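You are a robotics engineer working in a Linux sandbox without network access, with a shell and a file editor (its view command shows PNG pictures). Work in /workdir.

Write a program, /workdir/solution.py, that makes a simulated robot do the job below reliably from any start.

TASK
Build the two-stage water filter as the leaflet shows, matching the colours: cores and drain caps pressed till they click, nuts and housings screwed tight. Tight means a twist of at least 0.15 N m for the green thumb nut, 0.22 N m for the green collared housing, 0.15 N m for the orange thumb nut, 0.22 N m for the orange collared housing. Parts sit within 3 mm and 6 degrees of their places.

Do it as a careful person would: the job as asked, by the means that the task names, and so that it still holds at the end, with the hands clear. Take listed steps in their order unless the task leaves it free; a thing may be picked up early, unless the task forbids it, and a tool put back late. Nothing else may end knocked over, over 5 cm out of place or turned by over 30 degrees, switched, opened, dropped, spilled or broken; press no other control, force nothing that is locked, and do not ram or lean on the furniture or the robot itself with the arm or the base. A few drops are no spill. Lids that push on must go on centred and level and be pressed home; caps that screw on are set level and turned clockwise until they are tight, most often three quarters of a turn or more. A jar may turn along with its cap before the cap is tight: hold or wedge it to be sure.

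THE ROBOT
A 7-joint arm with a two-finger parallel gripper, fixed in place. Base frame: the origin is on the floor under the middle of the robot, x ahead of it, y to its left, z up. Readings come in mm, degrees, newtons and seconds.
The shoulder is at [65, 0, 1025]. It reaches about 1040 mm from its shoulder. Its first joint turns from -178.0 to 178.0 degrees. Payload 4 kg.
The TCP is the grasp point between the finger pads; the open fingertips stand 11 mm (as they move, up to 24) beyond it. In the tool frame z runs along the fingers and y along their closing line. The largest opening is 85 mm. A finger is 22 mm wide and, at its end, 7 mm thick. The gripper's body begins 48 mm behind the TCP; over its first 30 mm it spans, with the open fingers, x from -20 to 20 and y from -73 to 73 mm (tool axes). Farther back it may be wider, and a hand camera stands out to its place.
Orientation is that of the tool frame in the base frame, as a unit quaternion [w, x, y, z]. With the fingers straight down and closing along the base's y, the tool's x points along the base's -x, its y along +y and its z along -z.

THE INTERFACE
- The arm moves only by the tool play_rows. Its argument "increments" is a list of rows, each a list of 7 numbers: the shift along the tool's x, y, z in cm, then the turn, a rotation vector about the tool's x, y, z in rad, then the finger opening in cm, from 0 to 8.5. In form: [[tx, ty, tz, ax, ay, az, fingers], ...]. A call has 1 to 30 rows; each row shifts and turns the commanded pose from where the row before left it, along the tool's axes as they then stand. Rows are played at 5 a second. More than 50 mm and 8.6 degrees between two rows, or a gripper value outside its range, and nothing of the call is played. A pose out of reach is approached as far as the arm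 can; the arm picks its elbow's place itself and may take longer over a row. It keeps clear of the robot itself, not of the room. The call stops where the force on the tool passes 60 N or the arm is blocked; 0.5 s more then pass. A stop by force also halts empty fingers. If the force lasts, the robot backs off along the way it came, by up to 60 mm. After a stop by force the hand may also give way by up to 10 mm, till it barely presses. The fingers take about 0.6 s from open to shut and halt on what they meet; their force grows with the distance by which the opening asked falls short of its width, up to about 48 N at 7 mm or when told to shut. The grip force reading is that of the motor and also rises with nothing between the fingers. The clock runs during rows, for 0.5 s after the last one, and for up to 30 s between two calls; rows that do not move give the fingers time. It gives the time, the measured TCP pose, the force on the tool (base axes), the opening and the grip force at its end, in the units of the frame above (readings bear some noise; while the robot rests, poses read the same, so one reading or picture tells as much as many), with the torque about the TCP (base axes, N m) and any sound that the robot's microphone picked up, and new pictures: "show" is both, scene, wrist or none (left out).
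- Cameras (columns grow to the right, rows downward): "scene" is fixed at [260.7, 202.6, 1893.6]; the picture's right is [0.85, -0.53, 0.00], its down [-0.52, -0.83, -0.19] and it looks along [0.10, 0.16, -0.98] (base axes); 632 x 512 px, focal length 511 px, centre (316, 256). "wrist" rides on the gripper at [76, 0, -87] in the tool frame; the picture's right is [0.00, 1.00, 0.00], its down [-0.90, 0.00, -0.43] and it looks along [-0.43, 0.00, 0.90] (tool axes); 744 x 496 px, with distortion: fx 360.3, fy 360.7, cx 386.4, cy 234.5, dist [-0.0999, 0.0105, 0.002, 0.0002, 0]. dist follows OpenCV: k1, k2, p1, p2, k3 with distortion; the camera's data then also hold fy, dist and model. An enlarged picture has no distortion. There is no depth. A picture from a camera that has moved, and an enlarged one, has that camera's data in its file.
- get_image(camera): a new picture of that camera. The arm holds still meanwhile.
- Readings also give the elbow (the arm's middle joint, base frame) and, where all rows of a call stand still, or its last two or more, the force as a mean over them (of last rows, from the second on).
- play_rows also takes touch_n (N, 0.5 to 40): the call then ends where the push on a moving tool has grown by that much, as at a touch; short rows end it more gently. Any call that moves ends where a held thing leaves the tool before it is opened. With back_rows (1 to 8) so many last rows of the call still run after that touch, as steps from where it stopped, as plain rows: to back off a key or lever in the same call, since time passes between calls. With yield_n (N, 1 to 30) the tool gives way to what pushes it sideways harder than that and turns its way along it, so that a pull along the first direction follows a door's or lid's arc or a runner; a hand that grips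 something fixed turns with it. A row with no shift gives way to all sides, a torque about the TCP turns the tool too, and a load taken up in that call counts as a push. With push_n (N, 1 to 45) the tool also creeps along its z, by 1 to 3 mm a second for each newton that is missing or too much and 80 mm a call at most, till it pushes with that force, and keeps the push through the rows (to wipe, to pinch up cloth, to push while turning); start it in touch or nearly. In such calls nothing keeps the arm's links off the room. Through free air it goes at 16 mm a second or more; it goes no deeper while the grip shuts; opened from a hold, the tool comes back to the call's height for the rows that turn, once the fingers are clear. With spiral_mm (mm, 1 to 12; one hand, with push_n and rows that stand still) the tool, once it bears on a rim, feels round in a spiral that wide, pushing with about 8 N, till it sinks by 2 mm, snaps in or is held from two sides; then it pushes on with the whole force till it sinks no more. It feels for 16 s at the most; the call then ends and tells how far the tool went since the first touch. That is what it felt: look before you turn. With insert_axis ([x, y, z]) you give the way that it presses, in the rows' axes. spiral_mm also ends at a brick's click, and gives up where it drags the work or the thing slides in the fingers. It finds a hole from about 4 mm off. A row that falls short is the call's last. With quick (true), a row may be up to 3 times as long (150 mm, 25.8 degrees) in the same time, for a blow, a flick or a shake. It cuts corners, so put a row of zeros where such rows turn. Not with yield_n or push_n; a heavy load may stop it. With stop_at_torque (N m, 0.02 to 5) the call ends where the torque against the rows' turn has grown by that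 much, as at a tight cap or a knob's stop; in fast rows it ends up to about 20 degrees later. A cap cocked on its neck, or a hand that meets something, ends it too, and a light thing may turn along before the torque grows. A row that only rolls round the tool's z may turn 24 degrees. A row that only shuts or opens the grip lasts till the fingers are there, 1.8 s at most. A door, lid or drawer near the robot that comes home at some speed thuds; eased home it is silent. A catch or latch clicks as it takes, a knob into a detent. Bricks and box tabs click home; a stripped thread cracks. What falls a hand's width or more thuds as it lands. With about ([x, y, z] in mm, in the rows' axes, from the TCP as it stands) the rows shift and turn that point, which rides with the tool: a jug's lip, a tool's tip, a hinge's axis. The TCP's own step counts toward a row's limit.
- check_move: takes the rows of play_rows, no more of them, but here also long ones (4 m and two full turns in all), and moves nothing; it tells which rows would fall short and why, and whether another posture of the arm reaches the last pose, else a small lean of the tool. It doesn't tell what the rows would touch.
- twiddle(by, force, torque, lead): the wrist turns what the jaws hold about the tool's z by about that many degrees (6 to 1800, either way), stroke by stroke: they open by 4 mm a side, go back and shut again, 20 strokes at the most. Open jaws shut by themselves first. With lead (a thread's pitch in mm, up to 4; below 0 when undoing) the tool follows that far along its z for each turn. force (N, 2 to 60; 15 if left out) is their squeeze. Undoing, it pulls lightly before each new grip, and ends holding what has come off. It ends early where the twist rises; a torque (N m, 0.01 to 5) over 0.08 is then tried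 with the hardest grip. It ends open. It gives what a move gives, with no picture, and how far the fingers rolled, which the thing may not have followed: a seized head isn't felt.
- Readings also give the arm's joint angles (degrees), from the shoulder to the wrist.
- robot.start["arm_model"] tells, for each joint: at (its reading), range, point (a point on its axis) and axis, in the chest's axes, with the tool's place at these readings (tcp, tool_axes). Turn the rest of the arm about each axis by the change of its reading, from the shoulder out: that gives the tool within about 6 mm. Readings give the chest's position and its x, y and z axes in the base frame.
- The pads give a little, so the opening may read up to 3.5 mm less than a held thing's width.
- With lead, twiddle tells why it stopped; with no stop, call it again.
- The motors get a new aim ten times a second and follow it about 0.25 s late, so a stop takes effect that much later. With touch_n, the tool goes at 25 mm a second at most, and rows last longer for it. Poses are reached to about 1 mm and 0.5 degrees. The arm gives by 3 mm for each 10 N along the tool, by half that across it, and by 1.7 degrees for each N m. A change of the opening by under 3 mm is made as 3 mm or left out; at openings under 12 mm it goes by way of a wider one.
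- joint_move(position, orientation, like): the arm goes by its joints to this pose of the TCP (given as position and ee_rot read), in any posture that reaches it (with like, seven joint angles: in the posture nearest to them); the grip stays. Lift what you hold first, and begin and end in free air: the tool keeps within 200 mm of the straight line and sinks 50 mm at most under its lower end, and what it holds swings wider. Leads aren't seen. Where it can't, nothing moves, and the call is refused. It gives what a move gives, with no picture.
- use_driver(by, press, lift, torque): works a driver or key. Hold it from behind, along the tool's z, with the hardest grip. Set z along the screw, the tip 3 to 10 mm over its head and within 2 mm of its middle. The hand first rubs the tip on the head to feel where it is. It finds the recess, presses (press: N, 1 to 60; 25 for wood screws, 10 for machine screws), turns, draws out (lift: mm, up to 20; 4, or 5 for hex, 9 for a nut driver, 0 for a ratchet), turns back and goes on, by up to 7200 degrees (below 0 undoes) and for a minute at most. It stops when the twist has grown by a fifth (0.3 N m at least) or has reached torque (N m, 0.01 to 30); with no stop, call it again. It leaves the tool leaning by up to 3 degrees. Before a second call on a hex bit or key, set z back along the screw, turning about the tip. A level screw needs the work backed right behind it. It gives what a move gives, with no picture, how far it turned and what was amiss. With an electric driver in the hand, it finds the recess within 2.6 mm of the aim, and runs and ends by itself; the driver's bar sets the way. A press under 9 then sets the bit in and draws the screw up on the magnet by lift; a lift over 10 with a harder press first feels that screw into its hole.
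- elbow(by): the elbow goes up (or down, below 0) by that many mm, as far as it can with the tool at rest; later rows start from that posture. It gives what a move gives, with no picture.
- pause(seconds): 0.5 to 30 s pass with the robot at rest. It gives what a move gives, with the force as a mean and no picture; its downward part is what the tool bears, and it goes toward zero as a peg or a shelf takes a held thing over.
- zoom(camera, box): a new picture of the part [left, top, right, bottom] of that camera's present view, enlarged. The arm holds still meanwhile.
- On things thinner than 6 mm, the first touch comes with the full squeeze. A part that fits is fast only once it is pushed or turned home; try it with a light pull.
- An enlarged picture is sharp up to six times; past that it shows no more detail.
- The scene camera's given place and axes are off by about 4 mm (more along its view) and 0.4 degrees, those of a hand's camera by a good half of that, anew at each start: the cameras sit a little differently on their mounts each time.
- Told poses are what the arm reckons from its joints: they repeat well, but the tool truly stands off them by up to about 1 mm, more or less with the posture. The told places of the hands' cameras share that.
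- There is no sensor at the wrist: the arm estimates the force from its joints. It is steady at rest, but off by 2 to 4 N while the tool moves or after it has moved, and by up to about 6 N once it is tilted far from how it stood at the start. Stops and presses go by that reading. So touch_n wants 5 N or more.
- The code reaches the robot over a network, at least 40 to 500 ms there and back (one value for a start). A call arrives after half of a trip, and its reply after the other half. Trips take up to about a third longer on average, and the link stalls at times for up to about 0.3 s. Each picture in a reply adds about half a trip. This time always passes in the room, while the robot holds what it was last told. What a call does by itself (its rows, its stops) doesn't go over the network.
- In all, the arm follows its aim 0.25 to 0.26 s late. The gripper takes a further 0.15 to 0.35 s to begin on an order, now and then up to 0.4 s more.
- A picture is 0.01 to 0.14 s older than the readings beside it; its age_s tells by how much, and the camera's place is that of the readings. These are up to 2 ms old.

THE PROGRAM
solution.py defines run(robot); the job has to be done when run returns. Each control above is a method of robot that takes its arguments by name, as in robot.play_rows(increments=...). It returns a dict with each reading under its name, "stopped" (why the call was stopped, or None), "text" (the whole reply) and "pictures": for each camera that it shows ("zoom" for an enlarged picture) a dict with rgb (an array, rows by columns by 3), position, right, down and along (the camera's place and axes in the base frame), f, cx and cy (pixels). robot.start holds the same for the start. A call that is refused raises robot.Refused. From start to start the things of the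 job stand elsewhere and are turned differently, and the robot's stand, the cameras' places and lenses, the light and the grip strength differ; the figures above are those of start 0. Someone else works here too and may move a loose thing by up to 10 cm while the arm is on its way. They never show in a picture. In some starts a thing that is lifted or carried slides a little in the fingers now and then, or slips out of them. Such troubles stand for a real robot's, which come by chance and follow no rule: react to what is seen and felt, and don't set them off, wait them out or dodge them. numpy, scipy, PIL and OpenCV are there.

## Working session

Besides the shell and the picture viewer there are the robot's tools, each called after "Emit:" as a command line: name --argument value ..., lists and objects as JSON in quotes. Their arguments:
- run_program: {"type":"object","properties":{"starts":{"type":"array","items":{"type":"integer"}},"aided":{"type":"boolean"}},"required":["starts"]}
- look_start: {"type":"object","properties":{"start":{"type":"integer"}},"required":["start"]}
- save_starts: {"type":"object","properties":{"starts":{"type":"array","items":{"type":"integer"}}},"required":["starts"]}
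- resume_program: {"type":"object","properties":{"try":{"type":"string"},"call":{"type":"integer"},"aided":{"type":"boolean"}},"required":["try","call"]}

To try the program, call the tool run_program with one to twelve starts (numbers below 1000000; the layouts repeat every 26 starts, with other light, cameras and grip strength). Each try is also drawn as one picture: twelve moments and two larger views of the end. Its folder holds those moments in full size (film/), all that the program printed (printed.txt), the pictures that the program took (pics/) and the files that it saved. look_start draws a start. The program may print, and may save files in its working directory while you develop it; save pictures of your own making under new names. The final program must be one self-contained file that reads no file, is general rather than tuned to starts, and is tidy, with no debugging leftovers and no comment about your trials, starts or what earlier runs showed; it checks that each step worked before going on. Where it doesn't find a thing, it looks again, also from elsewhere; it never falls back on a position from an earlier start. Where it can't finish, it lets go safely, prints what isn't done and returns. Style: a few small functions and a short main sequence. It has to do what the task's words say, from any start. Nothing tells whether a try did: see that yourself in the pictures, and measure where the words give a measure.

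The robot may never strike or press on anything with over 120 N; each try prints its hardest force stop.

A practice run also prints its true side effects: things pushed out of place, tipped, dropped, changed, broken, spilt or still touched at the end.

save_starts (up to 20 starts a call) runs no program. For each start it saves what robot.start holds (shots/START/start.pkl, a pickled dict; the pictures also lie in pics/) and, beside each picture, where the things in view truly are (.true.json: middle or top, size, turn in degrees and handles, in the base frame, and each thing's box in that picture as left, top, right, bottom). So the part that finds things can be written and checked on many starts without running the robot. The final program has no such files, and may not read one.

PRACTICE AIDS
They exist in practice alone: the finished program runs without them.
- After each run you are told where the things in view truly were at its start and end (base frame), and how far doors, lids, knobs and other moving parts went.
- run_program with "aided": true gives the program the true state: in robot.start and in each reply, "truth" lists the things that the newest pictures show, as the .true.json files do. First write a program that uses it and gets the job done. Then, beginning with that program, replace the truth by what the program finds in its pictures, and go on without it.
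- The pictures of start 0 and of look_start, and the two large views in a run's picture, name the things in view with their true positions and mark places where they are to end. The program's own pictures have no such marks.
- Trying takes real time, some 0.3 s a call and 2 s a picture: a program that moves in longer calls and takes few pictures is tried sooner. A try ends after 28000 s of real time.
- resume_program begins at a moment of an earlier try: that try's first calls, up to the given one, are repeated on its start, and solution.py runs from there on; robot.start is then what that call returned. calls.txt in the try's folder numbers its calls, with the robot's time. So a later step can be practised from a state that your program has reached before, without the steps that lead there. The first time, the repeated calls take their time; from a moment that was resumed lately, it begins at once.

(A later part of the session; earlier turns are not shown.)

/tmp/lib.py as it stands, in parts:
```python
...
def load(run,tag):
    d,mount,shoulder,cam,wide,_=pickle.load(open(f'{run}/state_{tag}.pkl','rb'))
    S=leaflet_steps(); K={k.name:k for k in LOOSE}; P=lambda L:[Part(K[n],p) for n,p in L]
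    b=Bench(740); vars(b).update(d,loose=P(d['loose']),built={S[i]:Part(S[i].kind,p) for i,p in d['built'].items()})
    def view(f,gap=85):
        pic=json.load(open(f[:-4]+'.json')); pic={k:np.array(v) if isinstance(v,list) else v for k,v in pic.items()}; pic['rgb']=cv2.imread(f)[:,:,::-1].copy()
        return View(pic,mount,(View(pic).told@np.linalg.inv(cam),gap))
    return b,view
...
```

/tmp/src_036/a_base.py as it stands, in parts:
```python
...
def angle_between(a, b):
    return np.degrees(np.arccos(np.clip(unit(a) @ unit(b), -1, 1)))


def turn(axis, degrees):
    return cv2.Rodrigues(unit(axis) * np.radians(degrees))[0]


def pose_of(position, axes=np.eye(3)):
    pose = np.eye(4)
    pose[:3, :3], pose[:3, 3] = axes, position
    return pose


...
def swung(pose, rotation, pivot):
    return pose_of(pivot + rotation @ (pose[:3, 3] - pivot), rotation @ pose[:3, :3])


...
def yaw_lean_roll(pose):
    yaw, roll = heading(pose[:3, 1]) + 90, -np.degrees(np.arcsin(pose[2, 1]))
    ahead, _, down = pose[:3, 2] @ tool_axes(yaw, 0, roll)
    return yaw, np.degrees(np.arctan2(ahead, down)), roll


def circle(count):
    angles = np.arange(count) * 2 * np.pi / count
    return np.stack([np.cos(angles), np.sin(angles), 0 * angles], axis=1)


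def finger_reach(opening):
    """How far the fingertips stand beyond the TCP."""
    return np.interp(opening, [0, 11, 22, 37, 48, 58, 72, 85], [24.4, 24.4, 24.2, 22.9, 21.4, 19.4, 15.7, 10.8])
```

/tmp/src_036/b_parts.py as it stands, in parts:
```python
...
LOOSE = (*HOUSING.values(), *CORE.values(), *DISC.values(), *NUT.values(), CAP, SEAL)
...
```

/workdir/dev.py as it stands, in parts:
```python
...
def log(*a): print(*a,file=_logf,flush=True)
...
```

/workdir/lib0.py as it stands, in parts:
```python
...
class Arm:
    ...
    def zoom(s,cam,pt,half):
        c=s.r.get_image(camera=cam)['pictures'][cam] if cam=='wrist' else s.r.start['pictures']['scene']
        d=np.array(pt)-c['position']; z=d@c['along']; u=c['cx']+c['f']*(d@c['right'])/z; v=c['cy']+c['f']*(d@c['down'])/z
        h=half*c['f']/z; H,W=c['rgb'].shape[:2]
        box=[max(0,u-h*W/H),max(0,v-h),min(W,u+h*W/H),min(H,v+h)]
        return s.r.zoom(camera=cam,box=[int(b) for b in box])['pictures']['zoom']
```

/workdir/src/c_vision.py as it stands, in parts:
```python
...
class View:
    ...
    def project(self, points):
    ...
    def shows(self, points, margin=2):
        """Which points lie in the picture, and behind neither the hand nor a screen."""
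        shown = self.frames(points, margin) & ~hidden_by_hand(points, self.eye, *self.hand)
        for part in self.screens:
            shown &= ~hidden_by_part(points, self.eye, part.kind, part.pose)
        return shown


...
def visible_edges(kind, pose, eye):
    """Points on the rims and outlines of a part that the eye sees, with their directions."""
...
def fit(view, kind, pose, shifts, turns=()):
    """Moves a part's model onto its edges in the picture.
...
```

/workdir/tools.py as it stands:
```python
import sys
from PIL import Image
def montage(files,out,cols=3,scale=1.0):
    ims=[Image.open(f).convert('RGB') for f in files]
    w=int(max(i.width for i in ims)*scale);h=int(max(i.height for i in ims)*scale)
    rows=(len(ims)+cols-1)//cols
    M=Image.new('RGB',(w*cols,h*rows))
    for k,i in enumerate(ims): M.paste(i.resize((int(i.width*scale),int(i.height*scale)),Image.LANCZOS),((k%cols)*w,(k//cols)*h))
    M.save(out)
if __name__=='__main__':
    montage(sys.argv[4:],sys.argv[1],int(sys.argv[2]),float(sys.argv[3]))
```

```bash
cd /workdir && cp -r src /tmp/src_043 && python3 - <<'E'
import glob,re
# tip statistics: result tilt per tip
for r in sorted(glob.glob('runs/042_*')+glob.glob('runs/043_*')):
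    L=open(r+'/log.txt').read().split('\n'); out=[]; ctx=''
    for l in L:
        if l.startswith(' > '): ctx=l.split()[1]
        if l.startswith('## step'): 
            if int(l.split()[2])>1: break
            out.append('|')
        m=re.match(r'\s+loc \d+ black seal .*tilt ([\d.]+)',l)
        if m and ctx in('tip_seal','drop_seal'): out.append(ctx[0]+m[1])
    print(r[5:],*out)
E
W=170 ./L 043_start56 "## step 2" "## step 3" | head -70
```

```text
042_start26 | t0.2 t4.3 d3.8 d9.6 d6.9 d7.2 d6.8 d0.1 d0.1 d4.5 | t6.3 d3.8 d10.7 d4.7 d5.0 d4.1 d0.8
042_start28 | t6.1 d4.4 d8.4 d8.4 d8.3 d8.3 d0.3 d0.3 d2.6 | t7.4 d5.5 d8.4 d10.2 d10.4 d10.4 d0.1
042_start33 | t27.8 d23.6 d8.9 d12.2 d12.4 d12.6 d0.7 d1.4 d4.1 | t10.6 d18.8 d11.8 d7.9 d8.3 d8.4 d0.5
042_start35 | t16.0 d7.8 d10.3 d7.2 d7.5 d6.9 d0.1 | t27.3 d25.3 d7.9 d7.7 d0.3
042_start36 | t7.7 d4.3 d9.5 d9.4 d0.4 | t5.9 d1.9 d6.6 d7.5 d0.4
042_start37 | t9.9 d10.7 d11.0 d7.6 d8.1 d7.5 d0.2 | t7.2 d2.3 d9.5 d9.5 d9.8 d10.2 d10.2 d10.6 d0.5
042_start38 | t5.7 d4.3 d1.8 | t11.7 d4.1 d0.7
042_start52 | t6.1 d4.1 d10.7 d11.0 d11.2 d11.3 d11.0 d11.2 d0.8 | t10.9 d3.7 d6.1 d6.2 d0.4
042_start53 | t7.0 d1.7 d9.1 d9.4 d0.6 d0.5 d2.9 | t8.3 d5.6 d8.4 d16.2 d16.4 d16.3 d0.6 d0.6 d2.5
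042_start55 | t5.9 d5.4 d10.0 d8.2 d8.6 d8.3 d0.5 | t8.2 d5.9 d9.9 d9.2 d9.6 d9.1 d0.4
042_start56 | t8.2 d3.7 d9.3 d8.2 d2.0 | t30.1 d25.9 d5.7 d13.4 d14.1 d13.3 d0.2
042_start57 | t7.2 d5.1 d9.9 d8.7 d9.2 d9.7 d1.1 | t8.4 d18.9 d14.8 d16.3 d16.4 d12.6 d8.0 d16.3 d0.4
043_start53 | t6.4 d4.7 d7.0 d7.1 d0.6 d0.5 d2.5 | t26.5 d24.7 d3.2 d14.2 d14.3 d14.5 d0.3 d0.3 d3.1
043_start54 | t3.2 t10.4 d3.4 d9.1 d14.7 d15.0 d14.8 d8.9 d9.0 d9.3 d9.5 d9.3 d9.4 d0.9 d1.3 d3.9 | t7.1 d4.3 d12.4 d7.8 d8.2 d7.8 d0.7 d0.7 d0.5
043_start56 | t8.5 d4.4 d9.8 d9.6 d0.2 | t10.2 d19.9 d14.7 d14.7 d0.2
043_start58 | t4.9 d4.0 d8.6 d8.1 d8.4 d8.8 d0.3 | t13.1 d8.8 d9.7 d6.4 d6.4 d6.3 d0.9
043_start59 |
043_start60 | t3.5 t5.7 d4.5 d7.1 d7.2 d7.7 d5.8 d0.4 | t0.3 t0.4 t0.4 t0.5 t0.3 t0.9 t0.9 t3.5 t5.7 d4.0 d11.9 d7.1 d7.6 d7.1 d0.7
043_start61 | t4.5 d3.7 d11.9 d11.8 d0.3 | t4.2 d1.6 d10.4 d10.2 d10.3 d10.1 d0.4
043_start62 | t8.0 d6.8 d9.6 d7.3 d8.0 d7.9 d1.2 | t10.7 d10.2 d5.6 d12.9 d13.6 d12.2 d0.1
043_start63 | t6.3 d5.1 d10.4 d5.9 d5.9 d5.7 d1.9 | t3.8 t6.1 d4.9 d9.0 d9.2 d0.7
043_start64 | t13.1 d9.9 d5.0 d16.6 d18.1 d17.7 d0.9 d0.7 d3.2 | t24.0 d16.8 d12.2 d12.8 d13.0 d12.5 d0.8
043_start78 | t7.2 d18.3 d12.9 d14.1 d14.2 d14.3 d1.2 | t27.8 d27.2 d7.3 d8.2 d22.2 d9.8 d9.1 d7.2
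043_start81 | t3.0 t11.6 d7.9 d7.5 d3.5 d3.2 d3.1 d0.6 | t25.5 d21.6 d2.5 d9.9 d10.0 d11.3 d0.2 d0.2 d2.5
## step 2 the green core of the green stage
 > approach green core
 121 p16 t 259.3 [554.6, 95.1, 866.5] gap 85.1 0.1 
 fit 29 green core [518.6 109.7 761. ] tilt 103.3 moved [-0.1 0. 0.2] 0.3deg share 0.92
 < approach merit 4.8 ylr [-20.6 -36. -0. ] held [-35.1 0. 33.5] cpu 1.7
 > take
 124 p13 t 265.8 [563.0, 92.6, 810.9] gap 23.7 0.0 
 125 p2 t 267.1 [563.0, 92.7, 811.1] gap 23.7 0.1 
 126 p2 t 268.4 [563.0, 92.8, 812.4] gap 23.7 0.0 
 127 p10 {'touch_n': 8} t 271.3 [563.3, 92.7, 766.8] gap 23.7 0.1 
 128 p2 t 273.0 [563.4, 92.7, 767.1] gap 12.2 37.3 
 129 p6 {'touch_n': 20} t 275.0 [563.9, 92.6, 793.0] gap 12.2 37.8 
 < take merit 4.8 ylr [-20.4 -36.1 0. ] held [-35.1 -0.4 33.2] cpu 0.0
 > deliver
 130 p30 t 282.1 [400.4, 477.1, 880.6] gap 12.2 38.4 
 131 p10 t 286.5 [286.8, 452.5, 865.0] gap 12.2 37.6 
 > in_hand
 fit 30 green core [305.1 449.4 819.7] tilt 2.4 moved [ 1.7 -0.2 0. ] 2.6deg share 0.73
 fit 31 green core [307.9 449.3 818.6] tilt 3.9 moved [ 4.4 -0.4 -1.1] 4.1deg share 0.75
 fit 32 green core [309.4 447. 825.8] tilt 17.8 moved [ 6. -2.6 6.1] 17.9deg share 0.91
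 < in_hand merit 4.8 ylr [-10. 67. -0.4] held [-27. 1.2 36.6] cpu 0.2
 133 p11 t 290.3 [293.1, 448.4, 864.5] gap 12.2 37.5 
 > in_hand
 fit 33 green core [304.8 449.7 820.4] tilt 2.2 moved [1.6 0.6 0.3] 2.2deg share 0.83
 fit 34 green core [304.9 449.7 821.4] tilt 2.9 moved [1.7 0.6 1.3] 2.9deg share 0.84
 fit 35 green core [296.9 448.7 820.9] tilt 3.1 moved [-6.4 -0.4 0.8] 3.1deg share 0.82
 < in_hand merit 4.8 ylr [ 9.9 49.2 0.2] held [-25.7 0.9 37.7] cpu 0.2
 135 p2 t 292.4 [294.0, 448.1, 849.6] gap 12.2 37.0 
 136 p2 t 293.6 [294.0, 448.7, 849.0] gap 12.2 37.6 
 137 p2 t 294.9 [294.6, 449.7, 848.8] gap 12.2 37.6 
 138 p2 t 296.1 [294.6, 449.6, 849.0] gap 12.2 37.3 
 139 p4 {'touch_n': 7} t 297.6 [295.3, 448.7, 847.1] gap 12.2 37.8 row 3: TOUCH 
 140 p9 {'push_n': 10, 'spiral_mm': 4} t 315.1 [303.7, 447.2, 842.9] gap 11.5 38.4 
 
 141 p9 {'push_n': 10, 'spiral_mm': 4} t 332.2 [310.4, 452.1, 842.1] gap 11.5 37.7 
 
 142 p9 {'push_n': 10, 'spiral_mm': 4} t 349.3 [316.2, 444.2, 838.6] gap 11.5 37.7 
 
 ! deliver the green core does not go into its place
 > free_hand
 143 p2 t 350.5 [316.2, 444.2, 838.6] gap 11.5 38.0 
 144 p5 t 352.4 [310.0, 444.6, 903.9] gap 11.5 38.3 
 > set_down
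 145 p30 t 359.6 [563.1, 119.0, 841.5] gap 11.5 37.8 
 146 p5 t 361.6 [563.7, 93.6, 787.6] gap 11.5 37.8 
 147 p8 {'touch_n': 6} t 363.0 [563.8, 93.6, 787.4] gap 11.5 38.1 row 3: TOUCH 
 148 p2 t 364.5 [563.8, 93.6, 787.3] gap 23.7 0.1 
 149 p4 t 366.1 [563.9, 93.7, 857.1] gap 23.7 0.1 
 150 p2 t 367.6 [563.9, 93.7, 856.7] gap 33.6 0.1 
 151 p4 t 369.3 [563.3, 93.3, 927.3] gap 33.6 0.1 
 152 p6 t 370.8 [564.5, 92.2, 973.3] gap 33.6 0.0 
 153 join 0 t 374.1 [564.2, 92.3, 973.8] gap 33.6 0.1 
 > take_stock
 154 p24 t 380.6 [306.1, 450.6, 915.4] gap 85.1 0.1 
 loc 36 green core [315.7 449.7 788.2] tilt 11.7 of 1 share 0.38
 loc 37 green core [315.5 450.1 785.8] tilt 12.3 of 2 share 0.42
 loc 38 green core [313.9 442.1 784.6] tilt 15.4 of 9 share 0.52
 stage None
 > approach green core
 156 p22 t 387.8 [553.8, 96.5, 867.5] gap 85.1 0.0 
 fit 39 green core [523.2 107.3 760.9] tilt 103.5 moved [-0.3 0.1 0.2] 0.5deg share 0.93
 < approach merit 4.9 ylr [-19.8 -36. -0. ] held [-35.1 0. 33.6] cpu 1.6
 > take
 159 p13 t 394.4 [567.9, 91.1, 812.3] gap 23.0 0.0 
 160 p2 t 395.6 [567.9, 91.1, 812.3] gap 23.0 0.0 
 161 p10 {'touch_n': 8} t 398.4 [568.0, 91.2, 767.3] gap 23.0 0.1 
 162 p2 t 400.3 [568.1, 91.2, 767.6] gap 12.2 37.8 
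 163 p6 {'touch_n': 20} t 402.4 [567.9, 91.1, 793.1] gap 12.2 38.0 
 < take merit 4.9 ylr [-19.8 -36.5 0.1] held [-34.4 0.1 33.7] cpu 0.0
 > deliver
```

```bash
cd /workdir && ls runs/043_start56/pics | sed -n 1,60p | tr '\n' ' '; grep -n "in_hand" -A3 runs/043_start56/log.txt | grep -E "fit" | awk '{print $2,$3,$4,$NF}' | tr '\n' ';'; python3 tools.py /tmp/m.png 3 0.6 runs/043_start56/fit_030.jpg runs/043_start56/fit_032.jpg runs/043_start56/fit_033.jpg runs/043_start56/fit_134.jpg runs/043_start56/fit_135.jpg runs/043_start56/fit_136.jpg
```

```text
000_scene.json 000_scene.png 000_wrist.json 000_wrist.png 004_wrist.json 004_wrist.png 006_zoom.json 006_zoom.png 009_zoom.json 009_zoom.png 011_zoom.json 011_zoom.png 014_zoom.json 014_zoom.png 017_zoom.json 017_zoom.png 019_zoom.json 019_zoom.png 022_zoom.json 022_zoom.png 024_zoom.json 024_zoom.png 031_wrist.json 031_wrist.png 034_wrist.json 034_wrist.png 037_wrist.json 037_wrist.png 040_wrist.json 040_wrist.png 043_wrist.json 043_wrist.png 046_wrist.json 046_wrist.png 049_wrist.json 049_wrist.png 050_zoom.json 050_zoom.png 060_zoom.json 060_zoom.png 073_zoom.json 073_zoom.png 083_zoom.json 083_zoom.png 086_zoom.json 086_zoom.png 099_zoom.json 099_zoom.png 101_wrist.json 101_wrist.png 102_zoom.json 102_zoom.png 112_zoom.json 112_zoom.png 121_zoom.json 121_zoom.png 131_zoom.json 131_zoom.png 134_zoom.json 134_zoom.png fit 30 green 0.73;fit 31 green 0.75;fit 32 green 0.91;fit 33 green 0.83;fit 34 green 0.84;fit 35 green 0.82;fit 40 green 0.99;fit 41 green 0.99;fit 42 green 0.99;fit 51 orange 1.00;fit 52 orange 0.99;fit 53 orange 0.99;fit 61 white 0.91;fit 62 white 0.93;fit 63 white 0.93;fit 68 yellow 1.00;fit 69 yellow 1.00;fit 70 yellow 0.99;fit 73 black 0.99;fit 74 black 0.96;fit 75 black 0.96;fit 78 blue 0.97;fit 79 blue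 0.97;fit 80 blue 0.96;fit 83 white 0.96;fit 84 white 0.96;fit 85 white 0.96;fit 90 blue 0.96;fit 91 blue 0.96;fit 92 blue 0.96;fit 97 black 0.95;fit 98 black 0.94;fit 99 black 0.93;fit 102 blue 0.91;fit 103 blue 0.94;fit 104 blue 0.87;fit 109 white 0.93;fit 110 white 0.90;fit 111 white 0.92;fit 116 yellow 0.99;fit 117 yellow 0.97;fit 118 yellow 0.97;fit 121 green 0.97;fit 122 green 0.98;fit 123 green 0.97;fit 127 orange 0.99;fit 128 orange 0.99;fit 129 orange 0.99;fit 136 green 0.48;fit 137 green 0.48;fit 138 green 0.00;fit 143 green 1.00;fit 144 green 1.00;fit 145 green 1.00;fit 153 orange 0.81;fit 154 orange 0.80;fit 155 orange 0.93;fit 163 red 1.00;fit 164 red 1.00;fit 165 red 1.00;fit 173 red 1.00;fit 174 red 1.00;fit 175 red 1.00;
```

View /tmp/m.png

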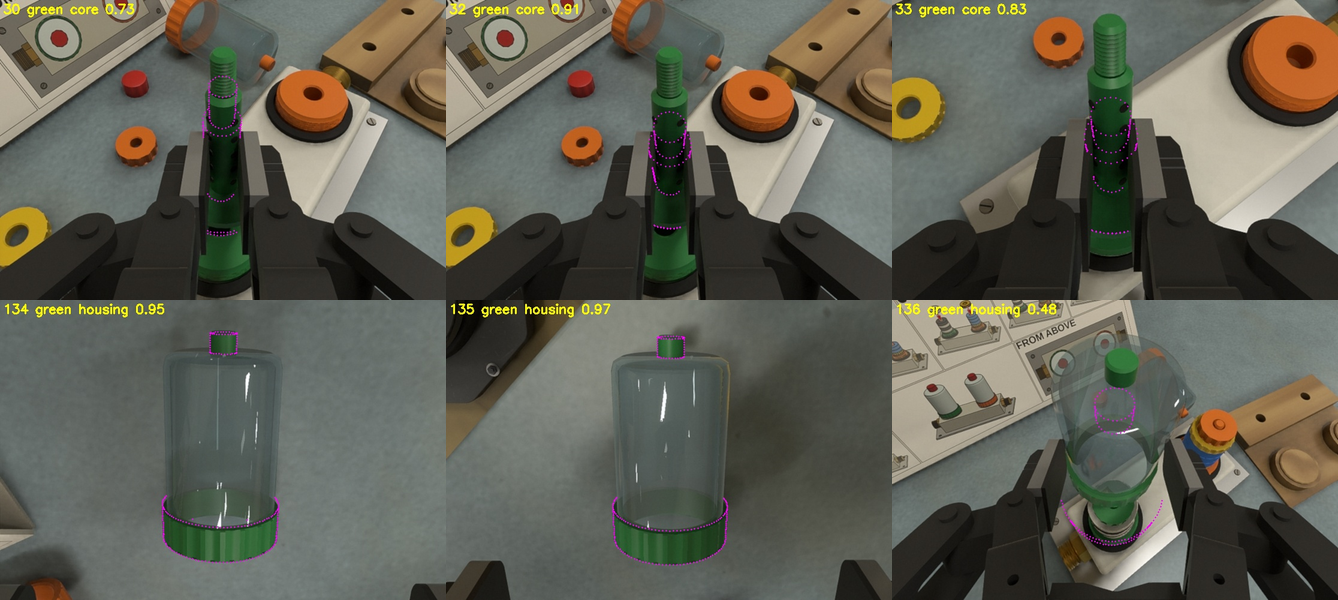

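```bash
cd /workdir && cat > /tmp/t3.py <<'E'
exec(open('/tmp/lib.py').read())
from multiprocessing import Pool
import os
def cases(run):
    L=open(run+'/log.txt').read().split('\n'); out=[]; gap=85; call=0
    Z_={int(os.path.basename(f).split('_')[0]):f for f in glob.glob(run+'/pics/*zoom.png')}
    K={k.name:k for k in LOOSE}
    for i,l in enumerate(L):
        m=re.match(r'\s+(\d+) (play|join|twid).* gap ([\d.]+)',l)
        if m: call=int(m[1]); gap=float(m[3])
        if l.startswith(' > in_hand'):
            m=re.match(r'\s+fit (\d+) (\w+ \w+) \[([^\]]*)\].*moved \[([^\]]*)\]',L[i+1])
            if m and K[m[2]].form in('core','housing'):
                out.append((run,int(m[1]),K[m[2]].name,np.array(m[3].split(),float)-np.array(m[4].split(),float),gap,call))
    return out
def job(c):
    run,n,name,p,gap,call=c; kind={k.name:k for k in LOOSE}[name]
    b,view=load(run,'00')
    best=None
    for f in glob.glob(run+'/pics/*zoom.png'):
        k=int(os.path.basename(f).split('_')[0])
        if abs(k-call-1)<=6:
            v=view(f,gap); d=np.linalg.norm(v.hand[0][:3,3]-TOOL[(run,call)])
            if d<1 and (best is None or abs(k-call-1)<best[0]): best=(abs(k-call-1),v)
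    if not best: return f'{run} {n} none'
    v=best[1]; tool=v.hand[0]; x,y,z=tool[:3,:3].T; pose=pose_of(p)
    def one(pose,a,b_,s): return fit(v,kind,pose,[a*x,.5*y,b_*z],[s*y,.7*np.cross(y,pose[:3,2])])
    fits=[one(pose,*t) for t in ((1.5,.15,1),(2,1.5,3),(6,4.5,9))]
    pads=tool[:3,3]+(finger_reach(gap)-10)*z
    more=[one(swung(pose,turn(y,a),pads),4,4,7) for a in (15,-15,30,-30,45,-45)]
    f=lambda o:'%.2f/%d'%(o[1],angle_between(o[0][:3,2],Z))
    if max(s for _,s in fits)<.95 or max(s for _,s in more)>max(s for _,s in fits)+.02:
        o=max(more,key=lambda o:o[1]); img=v.rgb[:,:,::-1].copy(); P,_=visible_edges(kind,o[0],v.eye)
        for u,w in v.project(P[v.shows(P)]): cv2.circle(img,(int(u),int(w)),1,(255,0,255),-1)
        cv2.imwrite(f'/tmp/ih_{run[5:]}_{n}.jpg',img)
        return f'{run[5:]} {n} {name} '+' '.join(map(f,fits))+' | '+' '.join(map(f,more))
    return None
R=sorted(glob.glob('runs/043_*')+glob.glob('runs/036_*')+glob.glob('runs/031_*'))
C=[c for r in R if os.path.exists(r+'/state_00.pkl') for c in cases(r)]
TOOL={}
for r in R:
    for l in open(r+'/log.txt'):
        m=re.match(r'\s+(\d+) (play|join|twid).* t [\d.]+ \[([^\]]*)\]',l)
        if m: TOOL[(r,int(m[1]))]=np.array(m[3].split(','),float)
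print(len(C))
print('\n'.join(filter(None,Pool(2).map(job,C))))
E
rm -f /tmp/ih_*; time python3 /tmp/t3.py
```

```text
111
runs/031_start10 28 none
runs/031_start10 34 none
runs/031_start10 108 none
runs/031_start10 114 none
runs/031_start11 29 none
runs/031_start11 36 none
runs/031_start11 104 none
runs/031_start11 110 none
runs/031_start12 30 none
runs/031_start12 36 none
runs/031_start12 104 none
runs/031_start12 111 none
runs/031_start2 46 none
runs/031_start2 53 none
runs/031_start2 137 none
runs/031_start2 143 none
runs/031_start3 29 none
runs/031_start3 36 none
runs/031_start3 106 none
runs/031_start3 112 none
runs/031_start5 28 none
runs/031_start5 34 none
runs/031_start5 106 none
runs/031_start5 112 none
runs/031_start6 29 none
runs/031_start6 36 none
runs/031_start6 106 none
runs/031_start6 112 none
runs/031_start8 32 none
runs/031_start8 38 none
runs/031_start8 110 none
runs/031_start8 116 none
runs/036_start2 42 none
runs/036_start2 53 none
runs/036_start2 142 none
runs/036_start2 148 none
runs/036_start27 33 none
runs/036_start27 44 none
runs/036_start27 128 none
runs/036_start27 140 none
runs/036_start29 33 none
runs/036_start29 44 none
runs/036_start29 137 none
runs/036_start29 145 none
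runs/036_start30 34 none
runs/036_start30 45 none
runs/036_start30 134 none
runs/036_start30 142 none
runs/036_start31 50 none
runs/036_start31 60 none
runs/036_start31 148 none
runs/036_start31 154 none
runs/036_start32 33 none
runs/036_start32 44 none
runs/036_start32 132 none
runs/036_start32 142 none
runs/036_start34 35 none
runs/036_start34 45 none
runs/036_start34 137 none
runs/036_start34 147 none
runs/036_start7 34 none
runs/036_start7 44 none
runs/036_start7 128 none
runs/036_start7 138 none
runs/036_start9 34 none
runs/036_start9 44 none
runs/036_start9 148 none
runs/036_start9 156 none
runs/043_start53 37 none
runs/043_start53 48 none
runs/043_start53 128 none
runs/043_start53 140 none
runs/043_start54 46 none
runs/043_start54 57 none
runs/043_start54 142 none
runs/043_start54 151 none
runs/043_start56 30 none
runs/043_start56 33 none
runs/043_start56 40 none
runs/043_start56 51 none
runs/043_start56 136 none
runs/043_start56 143 none
runs/043_start56 153 none
runs/043_start58 35 none
runs/043_start58 46 none
runs/043_start58 128 none
runs/043_start58 138 none
runs/043_start60 56 none
runs/043_start60 66 none
runs/043_start60 156 none
runs/043_start60 164 none
runs/043_start61 32 none
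runs/043_start61 42 none
runs/043_start61 140 none
runs/043_start61 148 none
runs/043_start62 34 none
runs/043_start62 44 none
runs/043_start62 148 none
runs/043_start62 158 none
runs/043_start63 35 none
runs/043_start63 46 none
runs/043_start63 128 none
runs/043_start63 138 none
runs/043_start64 36 none
runs/043_start64 46 none
runs/043_start64 136 none
runs/043_start64 147 none
runs/043_start81 39 none
runs/043_start81 50 none
runs/043_start81 142 none
runs/043_start81 152 none
real	0m1.975s
user	0m2.720s
sys	0m0.208s
```

```bash
cd /workdir && head -5 runs/043_start56/calls.txt; ls runs/043_start56/pics | tail -4; tail -2 runs/043_start56/calls.txt; cat runs/043_start56/pics/131_zoom.json | head -c 600; python3 - <<'E'
s=open('/tmp/t3.py').read()
s=s.replace("if abs(k-call-1)<=6:","if abs(k-call-1)<=40:")
open('/tmp/t3.py','w').write(s)
exec(open('/tmp/lib.py').read())
b,view=load('runs/043_start56','00')
for f in ('131','134'): print(view(f'runs/043_start56/pics/{f}_zoom.png').hand[0][:3,3])
E
```

```text
1 1.1 s play_rows
2 8.4 s joint_move
3 8.8 s get_image
4 12.6 s play_rows
5 13.0 s zoom
687_zoom.json
687_zoom.png
698_zoom.json
698_zoom.png
638 2008.9 s play_rows
639 2011.8 s joint_move
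{"position": [430.5, 452.3, 976.3], "right": [0.4064, -0.8814, 0.2408], "down": [-0.8561, -0.2754, 0.4374], "along": [-0.3193, -0.384, -0.8664], "f": 1235.6, "cx": 350.2, "cy": 357.6, "age_s": 0.031}[368.  400.1 893.6]
[378.6 374.3 855.8]
```

```bash
cd /workdir && python3 - <<'E'
s=open('/tmp/t3.py').read()
s=s.replace("""        if abs(k-call-1)<=40:
            v=view(f,gap); d=np.linalg.norm(v.hand[0][:3,3]-TOOL[(run,call)])
            if d<1 and (best is None or abs(k-call-1)<best[0]): best=(abs(k-call-1),v)""","""        pic=json.load(open(f[:-4]+'.json'))
        if abs(np.linalg.norm(np.array(pic['position'])-TOOL[(run,call)])-115.5)<3 and k>=call:
            v=view(f,gap); d=np.linalg.norm(v.hand[0][:3,3]-TOOL[(run,call)])
            if d<1 and (best is None or abs(k-call-1)<best[0]): best=(abs(k-call-1),v)""")
open('/tmp/t3.py','w').write(s)
E
time python3 /tmp/t3.py | cut -c1-150 | head -60
```

```text
111
runs/031_start10 28 none
runs/031_start10 34 none
runs/031_start10 108 none
runs/031_start10 114 none
runs/031_start11 29 none
runs/031_start11 36 none
runs/031_start11 104 none
runs/031_start11 110 none
runs/031_start12 30 none
runs/031_start12 36 none
runs/031_start12 111 none
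runs/031_start2 46 none
runs/031_start2 53 none
runs/031_start2 137 none
runs/031_start2 143 none
runs/031_start3 29 none
runs/031_start3 36 none
runs/031_start3 106 none
runs/031_start3 112 none
runs/031_start5 106 none
runs/031_start5 112 none
runs/031_start6 29 none
runs/031_start6 36 none
runs/031_start6 106 none
runs/031_start6 112 none
runs/031_start8 32 none
runs/031_start8 38 none
runs/031_start8 110 none
runs/031_start8 116 none
runs/036_start2 42 none
runs/036_start2 53 none
runs/036_start2 142 none
runs/036_start2 148 none
runs/036_start27 33 none
runs/036_start27 128 none
runs/036_start27 140 none
runs/036_start29 44 none
runs/036_start29 145 none
runs/036_start30 34 none
runs/036_start30 45 none
runs/036_start30 134 none
runs/036_start30 142 none
runs/036_start31 148 none
runs/036_start32 33 none
runs/036_start32 44 none
runs/036_start32 132 none
runs/036_start32 142 none
runs/036_start34 35 none
runs/036_start34 45 none
runs/036_start34 137 none
runs/036_start34 147 none
runs/036_start7 34 none
runs/036_start7 44 none
runs/036_start7 128 none
runs/036_start7 138 none
runs/036_start9 34 none
runs/036_start9 44 none
runs/036_start9 148 none
runs/036_start9 156 none
real	0m17.204s
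user	0m27.992s
sys	0m1.420s
```

```bash
cd /workdir && cat > /tmp/t4.py <<'E'
exec(open('/tmp/lib.py').read())
run='runs/043_start56'
b,view=load(run,'00')
for f in sorted(glob.glob(run+'/pics/1[2-5]*zoom.png')):
    v=view(f); print(f[-12:],v.hand[0][:3,3],np.array(yaw_lean_roll(v.hand[0])), v.centre, v.focal)
E
python3 /tmp/t4.py; grep -E "^ +1(2[0-9]|3[0-5]) " runs/043_start56/log.txt | cut -c1-80
```

```text
121_zoom.png [367.8 397.1 849.2] [24.6  0.3 -0.1] [220.8 155.7] [775.7 775.7]
131_zoom.png [368.  400.1 893.6] [ 24.9  -1.3 -13.9] [349.7 357.1] [1235.6 1235.6]
134_zoom.png [378.6 374.3 855.8] [39.6  0.2  0.1] [375.6 238.7] [1011.1 1011.1]
148_zoom.png [379.3 373.8 868.8] [22.   0.2  0.1] [372.8 270.1] [1078. 1078.]
152_zoom.png [552.9  94.4 866.8] [-20.4  -0.3   0. ] [380.1 346.3] [1000.2 1000.2]
    121 play 16  t 259.3 [554.6, 95.1, 866.5] F [0.1, -1.0, -1.3] gap 85.1 0.1 q
    124 play 13  t 265.8 [563.0, 92.6, 810.9] F [-0.4, 2.1, 0.7] gap 23.7 0.0 q 
    125 play 2  t 267.1 [563.0, 92.7, 811.1] F [-0.5, 2.1, 0.6] gap 23.7 0.1 q [
    126 play 2  t 268.4 [563.0, 92.8, 812.4] F [-0.7, 2.2, 0.3] gap 23.7 0.0 q [
    127 play 10 {'touch_n': 8} t 271.3 [563.3, 92.7, 766.8] F [-0.7, 2.0, -0.2] 
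    128 play 2  t 273.0 [563.4, 92.7, 767.1] F [-0.9, 1.7, -0.2] gap 12.2 37.3 q
    129 play 6 {'touch_n': 20} t 275.0 [563.9, 92.6, 793.0] F [0.0, 1.6, 0.4] ga
    130 play 30  t 282.1 [400.4, 477.1, 880.6] F [0.8, -1.9, -1.2] gap 12.2 38.4
    131 play 10  t 286.5 [286.8, 452.5, 865.0] F [1.0, 0.2, -0.9] gap 12.2 37.6 
    133 play 11  t 290.3 [293.1, 448.4, 864.5] F [2.4, -1.1, -1.3] gap 12.2 37.5
    135 play 2  t 292.4 [294.0, 448.1, 849.6] F [2.3, -1.4, -0.5] gap 12.2 37.0 
```

```bash
cd /workdir && sed -i 's/-115.5)<3 and/-115.5)<8 and/; s/if d<1 and/if d<7 and/' /tmp/t3.py && time python3 /tmp/t3.py | cut -c1-150 | head -60
```

```text
111
031_start10 108 green housing 0.88/0 0.93/1 0.93/1 | 0.93/2 0.86/0 0.68/22 0.84/0 0.69/22 0.74/32
031_start10 114 orange housing 0.83/0 0.89/0 0.79/4 | 0.96/0 0.78/4 0.50/32 0.85/11 0.50/32 0.72/19
031_start11 110 orange housing 0.90/2 0.91/2 0.90/0 | 0.90/0 0.90/0 0.71/22 0.90/0 0.48/41 0.65/35
031_start3 106 green housing 0.89/1 0.90/0 0.91/0 | 0.92/0 0.92/0 0.76/20 0.90/7 0.62/43 0.67/30
031_start3 112 orange housing 0.95/1 0.93/1 0.93/1 | 0.95/3 0.92/1 0.66/19 0.83/6 0.39/32 0.66/31
031_start8 116 orange housing 0.88/0 0.93/1 0.93/3 | 0.93/3 0.95/3 0.78/18 0.79/2 0.73/23 0.72/28
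036_start27 128 green housing 0.88/1 0.90/3 0.91/3 | 0.97/1 0.91/3 0.74/23 0.90/4 0.63/37 0.76/37
036_start29 145 orange housing 0.93/1 0.87/1 0.87/0 | 0.97/1 0.87/0 0.74/21 0.86/0 0.40/35 0.64/29
036_start30 142 orange housing 0.85/2 0.81/3 0.92/0 | 0.99/1 0.81/5 0.75/16 0.81/5 0.56/30 0.64/33
036_start32 142 orange housing 0.64/0 0.66/0 0.95/0 | 0.80/1 0.85/8 0.43/17 0.57/30 0.38/44 0.54/40
036_start34 35 green core 0.93/1 0.95/0 0.95/0 | 0.81/8 0.95/0 0.66/26 0.80/16 0.92/19 0.52/38
036_start34 147 orange housing 0.91/1 0.91/1 0.88/2 | 0.88/2 0.88/0 0.68/21 0.88/0 0.74/20 0.62/41
043_start53 128 green housing 0.90/1 0.88/1 0.88/1 | 0.89/1 0.88/1 0.78/15 0.94/5 0.56/38 0.64/29
043_start56 30 green core 0.76/1 0.78/3 0.85/2 | 0.92/18 0.84/1 0.89/20 0.74/40 0.64/45 0.78/74
043_start56 33 green core 0.85/1 0.83/3 0.84/2 | 0.78/21 0.75/15 0.51/29 0.92/33 0.52/32 0.78/48
043_start56 136 green housing 0.44/2 0.48/2 0.37/2 | 0.96/16 0.46/5 0.96/16 0.53/40 0.72/27 0.68/40
043_start56 143 green housing 0.49/2 0.48/2 0.00/15 | 0.98/16 0.43/5 0.96/17 0.00/58 0.76/28 0.71/51
043_start56 153 orange housing 0.81/2 0.80/3 0.94/0 | 0.91/8 0.80/4 0.69/20 0.79/5 0.53/31 0.49/52
043_start58 138 orange housing 0.60/2 0.83/3 0.90/0 | 0.82/5 0.90/0 0.38/19 0.81/0 0.36/47 0.53/28
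043_start62 148 green housing 0.89/0 0.91/1 0.91/2 | 0.91/1 0.86/0 0.67/22 0.82/0 0.40/41 0.47/15
043_start62 158 orange housing 0.84/0 0.89/1 0.91/1 | 0.96/0 0.78/4 0.59/32 0.78/5 0.52/35 0.50/34
real	1m51.142s
user	3m23.473s
sys	0m3.943s
```

```bash
cd /workdir && python3 tools.py /tmp/m.png 3 0.6 /tmp/ih_043_start56_30.jpg /tmp/ih_043_start56_33.jpg /tmp/ih_043_start56_136.jpg runs/043_start56/fit_040.jpg /tmp/ih_036_start34_35.jpg /tmp/ih_036_start32_142.jpg
```

```text
(no output)
```

View /tmp/m.png

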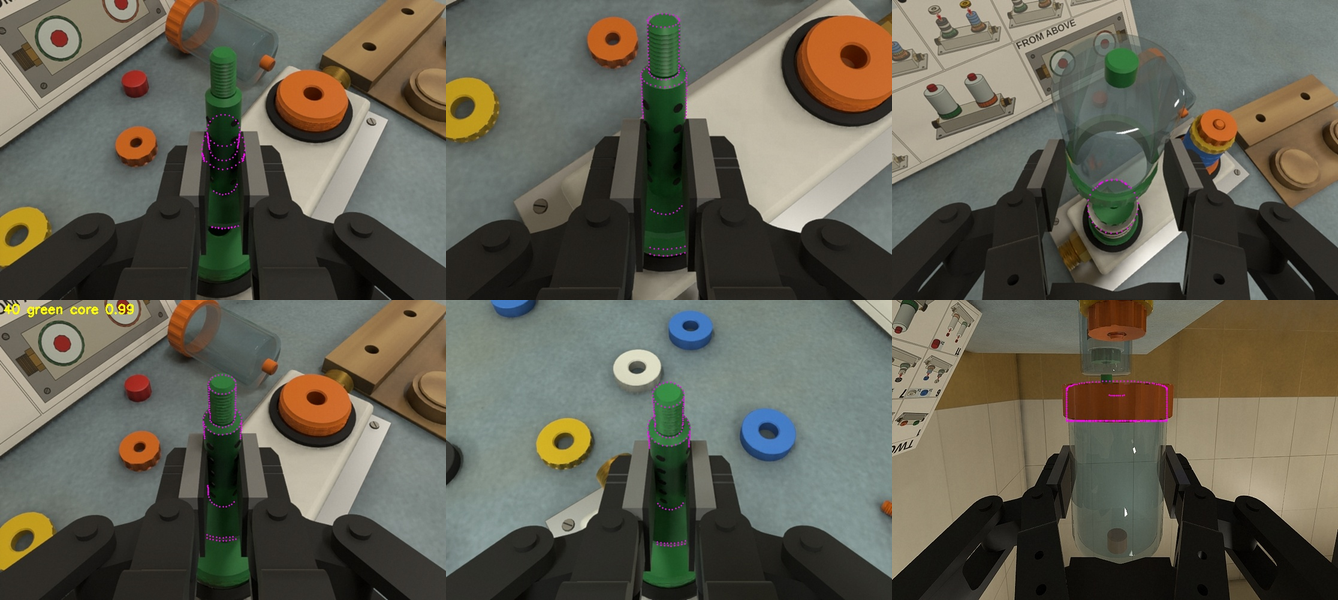

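```bash
cd /workdir && python3 - <<'E'
s=open('/tmp/t3.py').read()
a=s.index("    pads=tool"); b=s.index("R=sorted")
s=s[:a]+'''    pads=tool[:3,3]+(finger_reach(gap)-10)*z
    more=[one(swung(pose,turn(y,a),pads),3,3,4) for a in range(-40,41,10)]
    ev=lambda o:(2*o[1]-1)*v.shows(visible_edges(kind,o[0],v.eye)[0]).sum()
    f=lambda o:'%.2f/%d/%d'%(o[1],angle_between(o[0][:3,2],Z),ev(o))
    old=next(o for o in fits if o[1]>max(s for _,s in fits)-.1); o=max(more,key=ev)
    if ev(o)>1.1*ev(old):
        img=v.rgb[:,:,::-1].copy()
        for q,c in((old,(0,255,255)),(o,(255,0,255))):
            P,_=visible_edges(kind,q[0],v.eye)
            for u,w in v.project(P[v.shows(P)]): cv2.circle(img,(int(u),int(w)),1,c,-1)
        cv2.imwrite(f'/tmp/ih_{run[5:]}_{n}.jpg',img)
        return f'{run[5:]} {n} {name} '+' '.join(map(f,fits))+' | '+f(o)+' x%.2f'%(ev(o)/ev(old))+' d %s'%(o[0]-old[0])[:3,3]
    return None
'''+s[b:]
open('/tmp/t3.py','w').write(s)
E
rm /tmp/ih_*; time python3 /tmp/t3.py | cut -c1-150 | head -60
```

```text
111
031_start10 114 orange housing 0.83/0/101 0.89/0/120 0.79/4/85 | 0.77/18/171 x1.69 d [ 4.6 -5.6 -5.3]
031_start11 29 green core 0.98/1/133 0.97/0/138 0.97/0/137 | 0.87/28/150 x1.13 d [-11.6  21.    5.7]
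031_start11 110 orange housing 0.90/2/119 0.91/2/121 0.90/0/124 | 0.95/5/132 x1.11 d [ 1.3 -0.5 -0.6]
031_start3 106 green housing 0.89/1/113 0.90/0/120 0.91/0/132 | 0.77/20/172 x1.51 d [-2.2  5.7 10.8]
031_start5 106 green housing 0.89/1/119 0.93/1/127 0.95/5/175 | 0.95/4/157 x1.32 d [ 0.6 -6.2 -4.2]
031_start6 106 green housing 0.90/0/119 0.96/2/290 0.96/2/288 | 0.96/2/290 x2.44 d [ 0.9 -0.6  1. ]
031_start6 112 orange housing 0.85/2/101 0.91/1/122 0.96/1/171 | 0.98/2/298 x2.44 d [-0.1  0.6 -1.6]
031_start8 116 orange housing 0.88/0/110 0.93/1/127 0.93/3/128 | 0.94/2/129 x1.17 d [ 0.2 -0.2 -1. ]
036_start29 137 green housing 0.78/0/102 0.87/2/228 0.97/2/221 | 0.97/2/296 x1.34 d [ 0.1 -0.   0.1]
036_start30 34 green core 0.99/0/135 0.99/0/136 0.99/0/137 | 0.89/37/153 x1.14 d [22.1 -4.  11.5]
036_start30 142 orange housing 0.85/2/106 0.81/3/94 0.92/0/128 | 0.74/17/148 x1.40 d [14.  -3.6 -4.2]
036_start31 50 green core 0.99/0/132 0.99/0/132 0.99/0/132 | 0.90/40/151 x1.15 d [-15.3  19.8  14.5]
036_start31 60 orange core 0.99/1/136 1.00/0/142 1.00/0/142 | 0.93/41/194 x1.43 d [-9.3 24.5 15.3]
036_start31 148 green housing 0.89/2/115 0.88/2/112 0.96/1/140 | 0.97/1/142 x1.23 d [ 4.1 -6.  -3.9]
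036_start7 44 orange core 1.00/0/138 1.00/0/136 1.00/0/137 | 0.97/14/151 x1.10 d [ 1.1  4.3 -0.8]
036_start7 128 green housing 0.88/0/119 0.87/0/115 0.96/4/136 | 0.96/2/136 x1.14 d [-0.3  0.  -1.4]
043_start53 128 green housing 0.90/1/118 0.88/1/109 0.88/1/109 | 0.73/15/141 x1.20 d [-0.5  6.6 11.2]
043_start56 30 green core 0.76/1/89 0.78/3/95 0.85/2/101 | 0.90/16/133 x1.49 d [ 6.6 -1.1  1.9]
043_start56 33 green core 0.85/1/94 0.83/3/84 0.84/2/86 | 0.93/34/123 x1.31 d [-17.   -2.9   0.9]
043_start56 136 green housing 0.44/2/-17 0.48/2/-6 0.37/2/-40 | 0.94/17/47 x-2.64 d [-1.2 -1.6  2.7]
043_start56 143 green housing 0.49/2/-4 0.48/2/-6 0.00/15/-29 | 0.98/16/49 x-10.12 d [ 2.8 -0.8  5.3]
043_start58 138 orange housing 0.60/2/29 0.83/3/96 0.90/0/116 | 0.82/5/199 x2.07 d [ 6.3 -2.9 -3.1]
043_start62 158 orange housing 0.84/0/101 0.89/1/116 0.91/1/126 | 0.92/2/130 x1.27 d [-1.7  4.6 -2.4]
043_start63 46 orange core 0.99/0/130 0.99/0/130 0.99/0/132 | 0.93/34/148 x1.13 d [-11.7  19.4   8.8]
043_start64 136 green housing 0.86/1/224 0.85/1/182 0.97/1/224 | 0.97/1/297 x1.32 d [-0.1  0.1  0.1]
real	2m23.183s
user	4m28.045s
sys	0m4.633s
```

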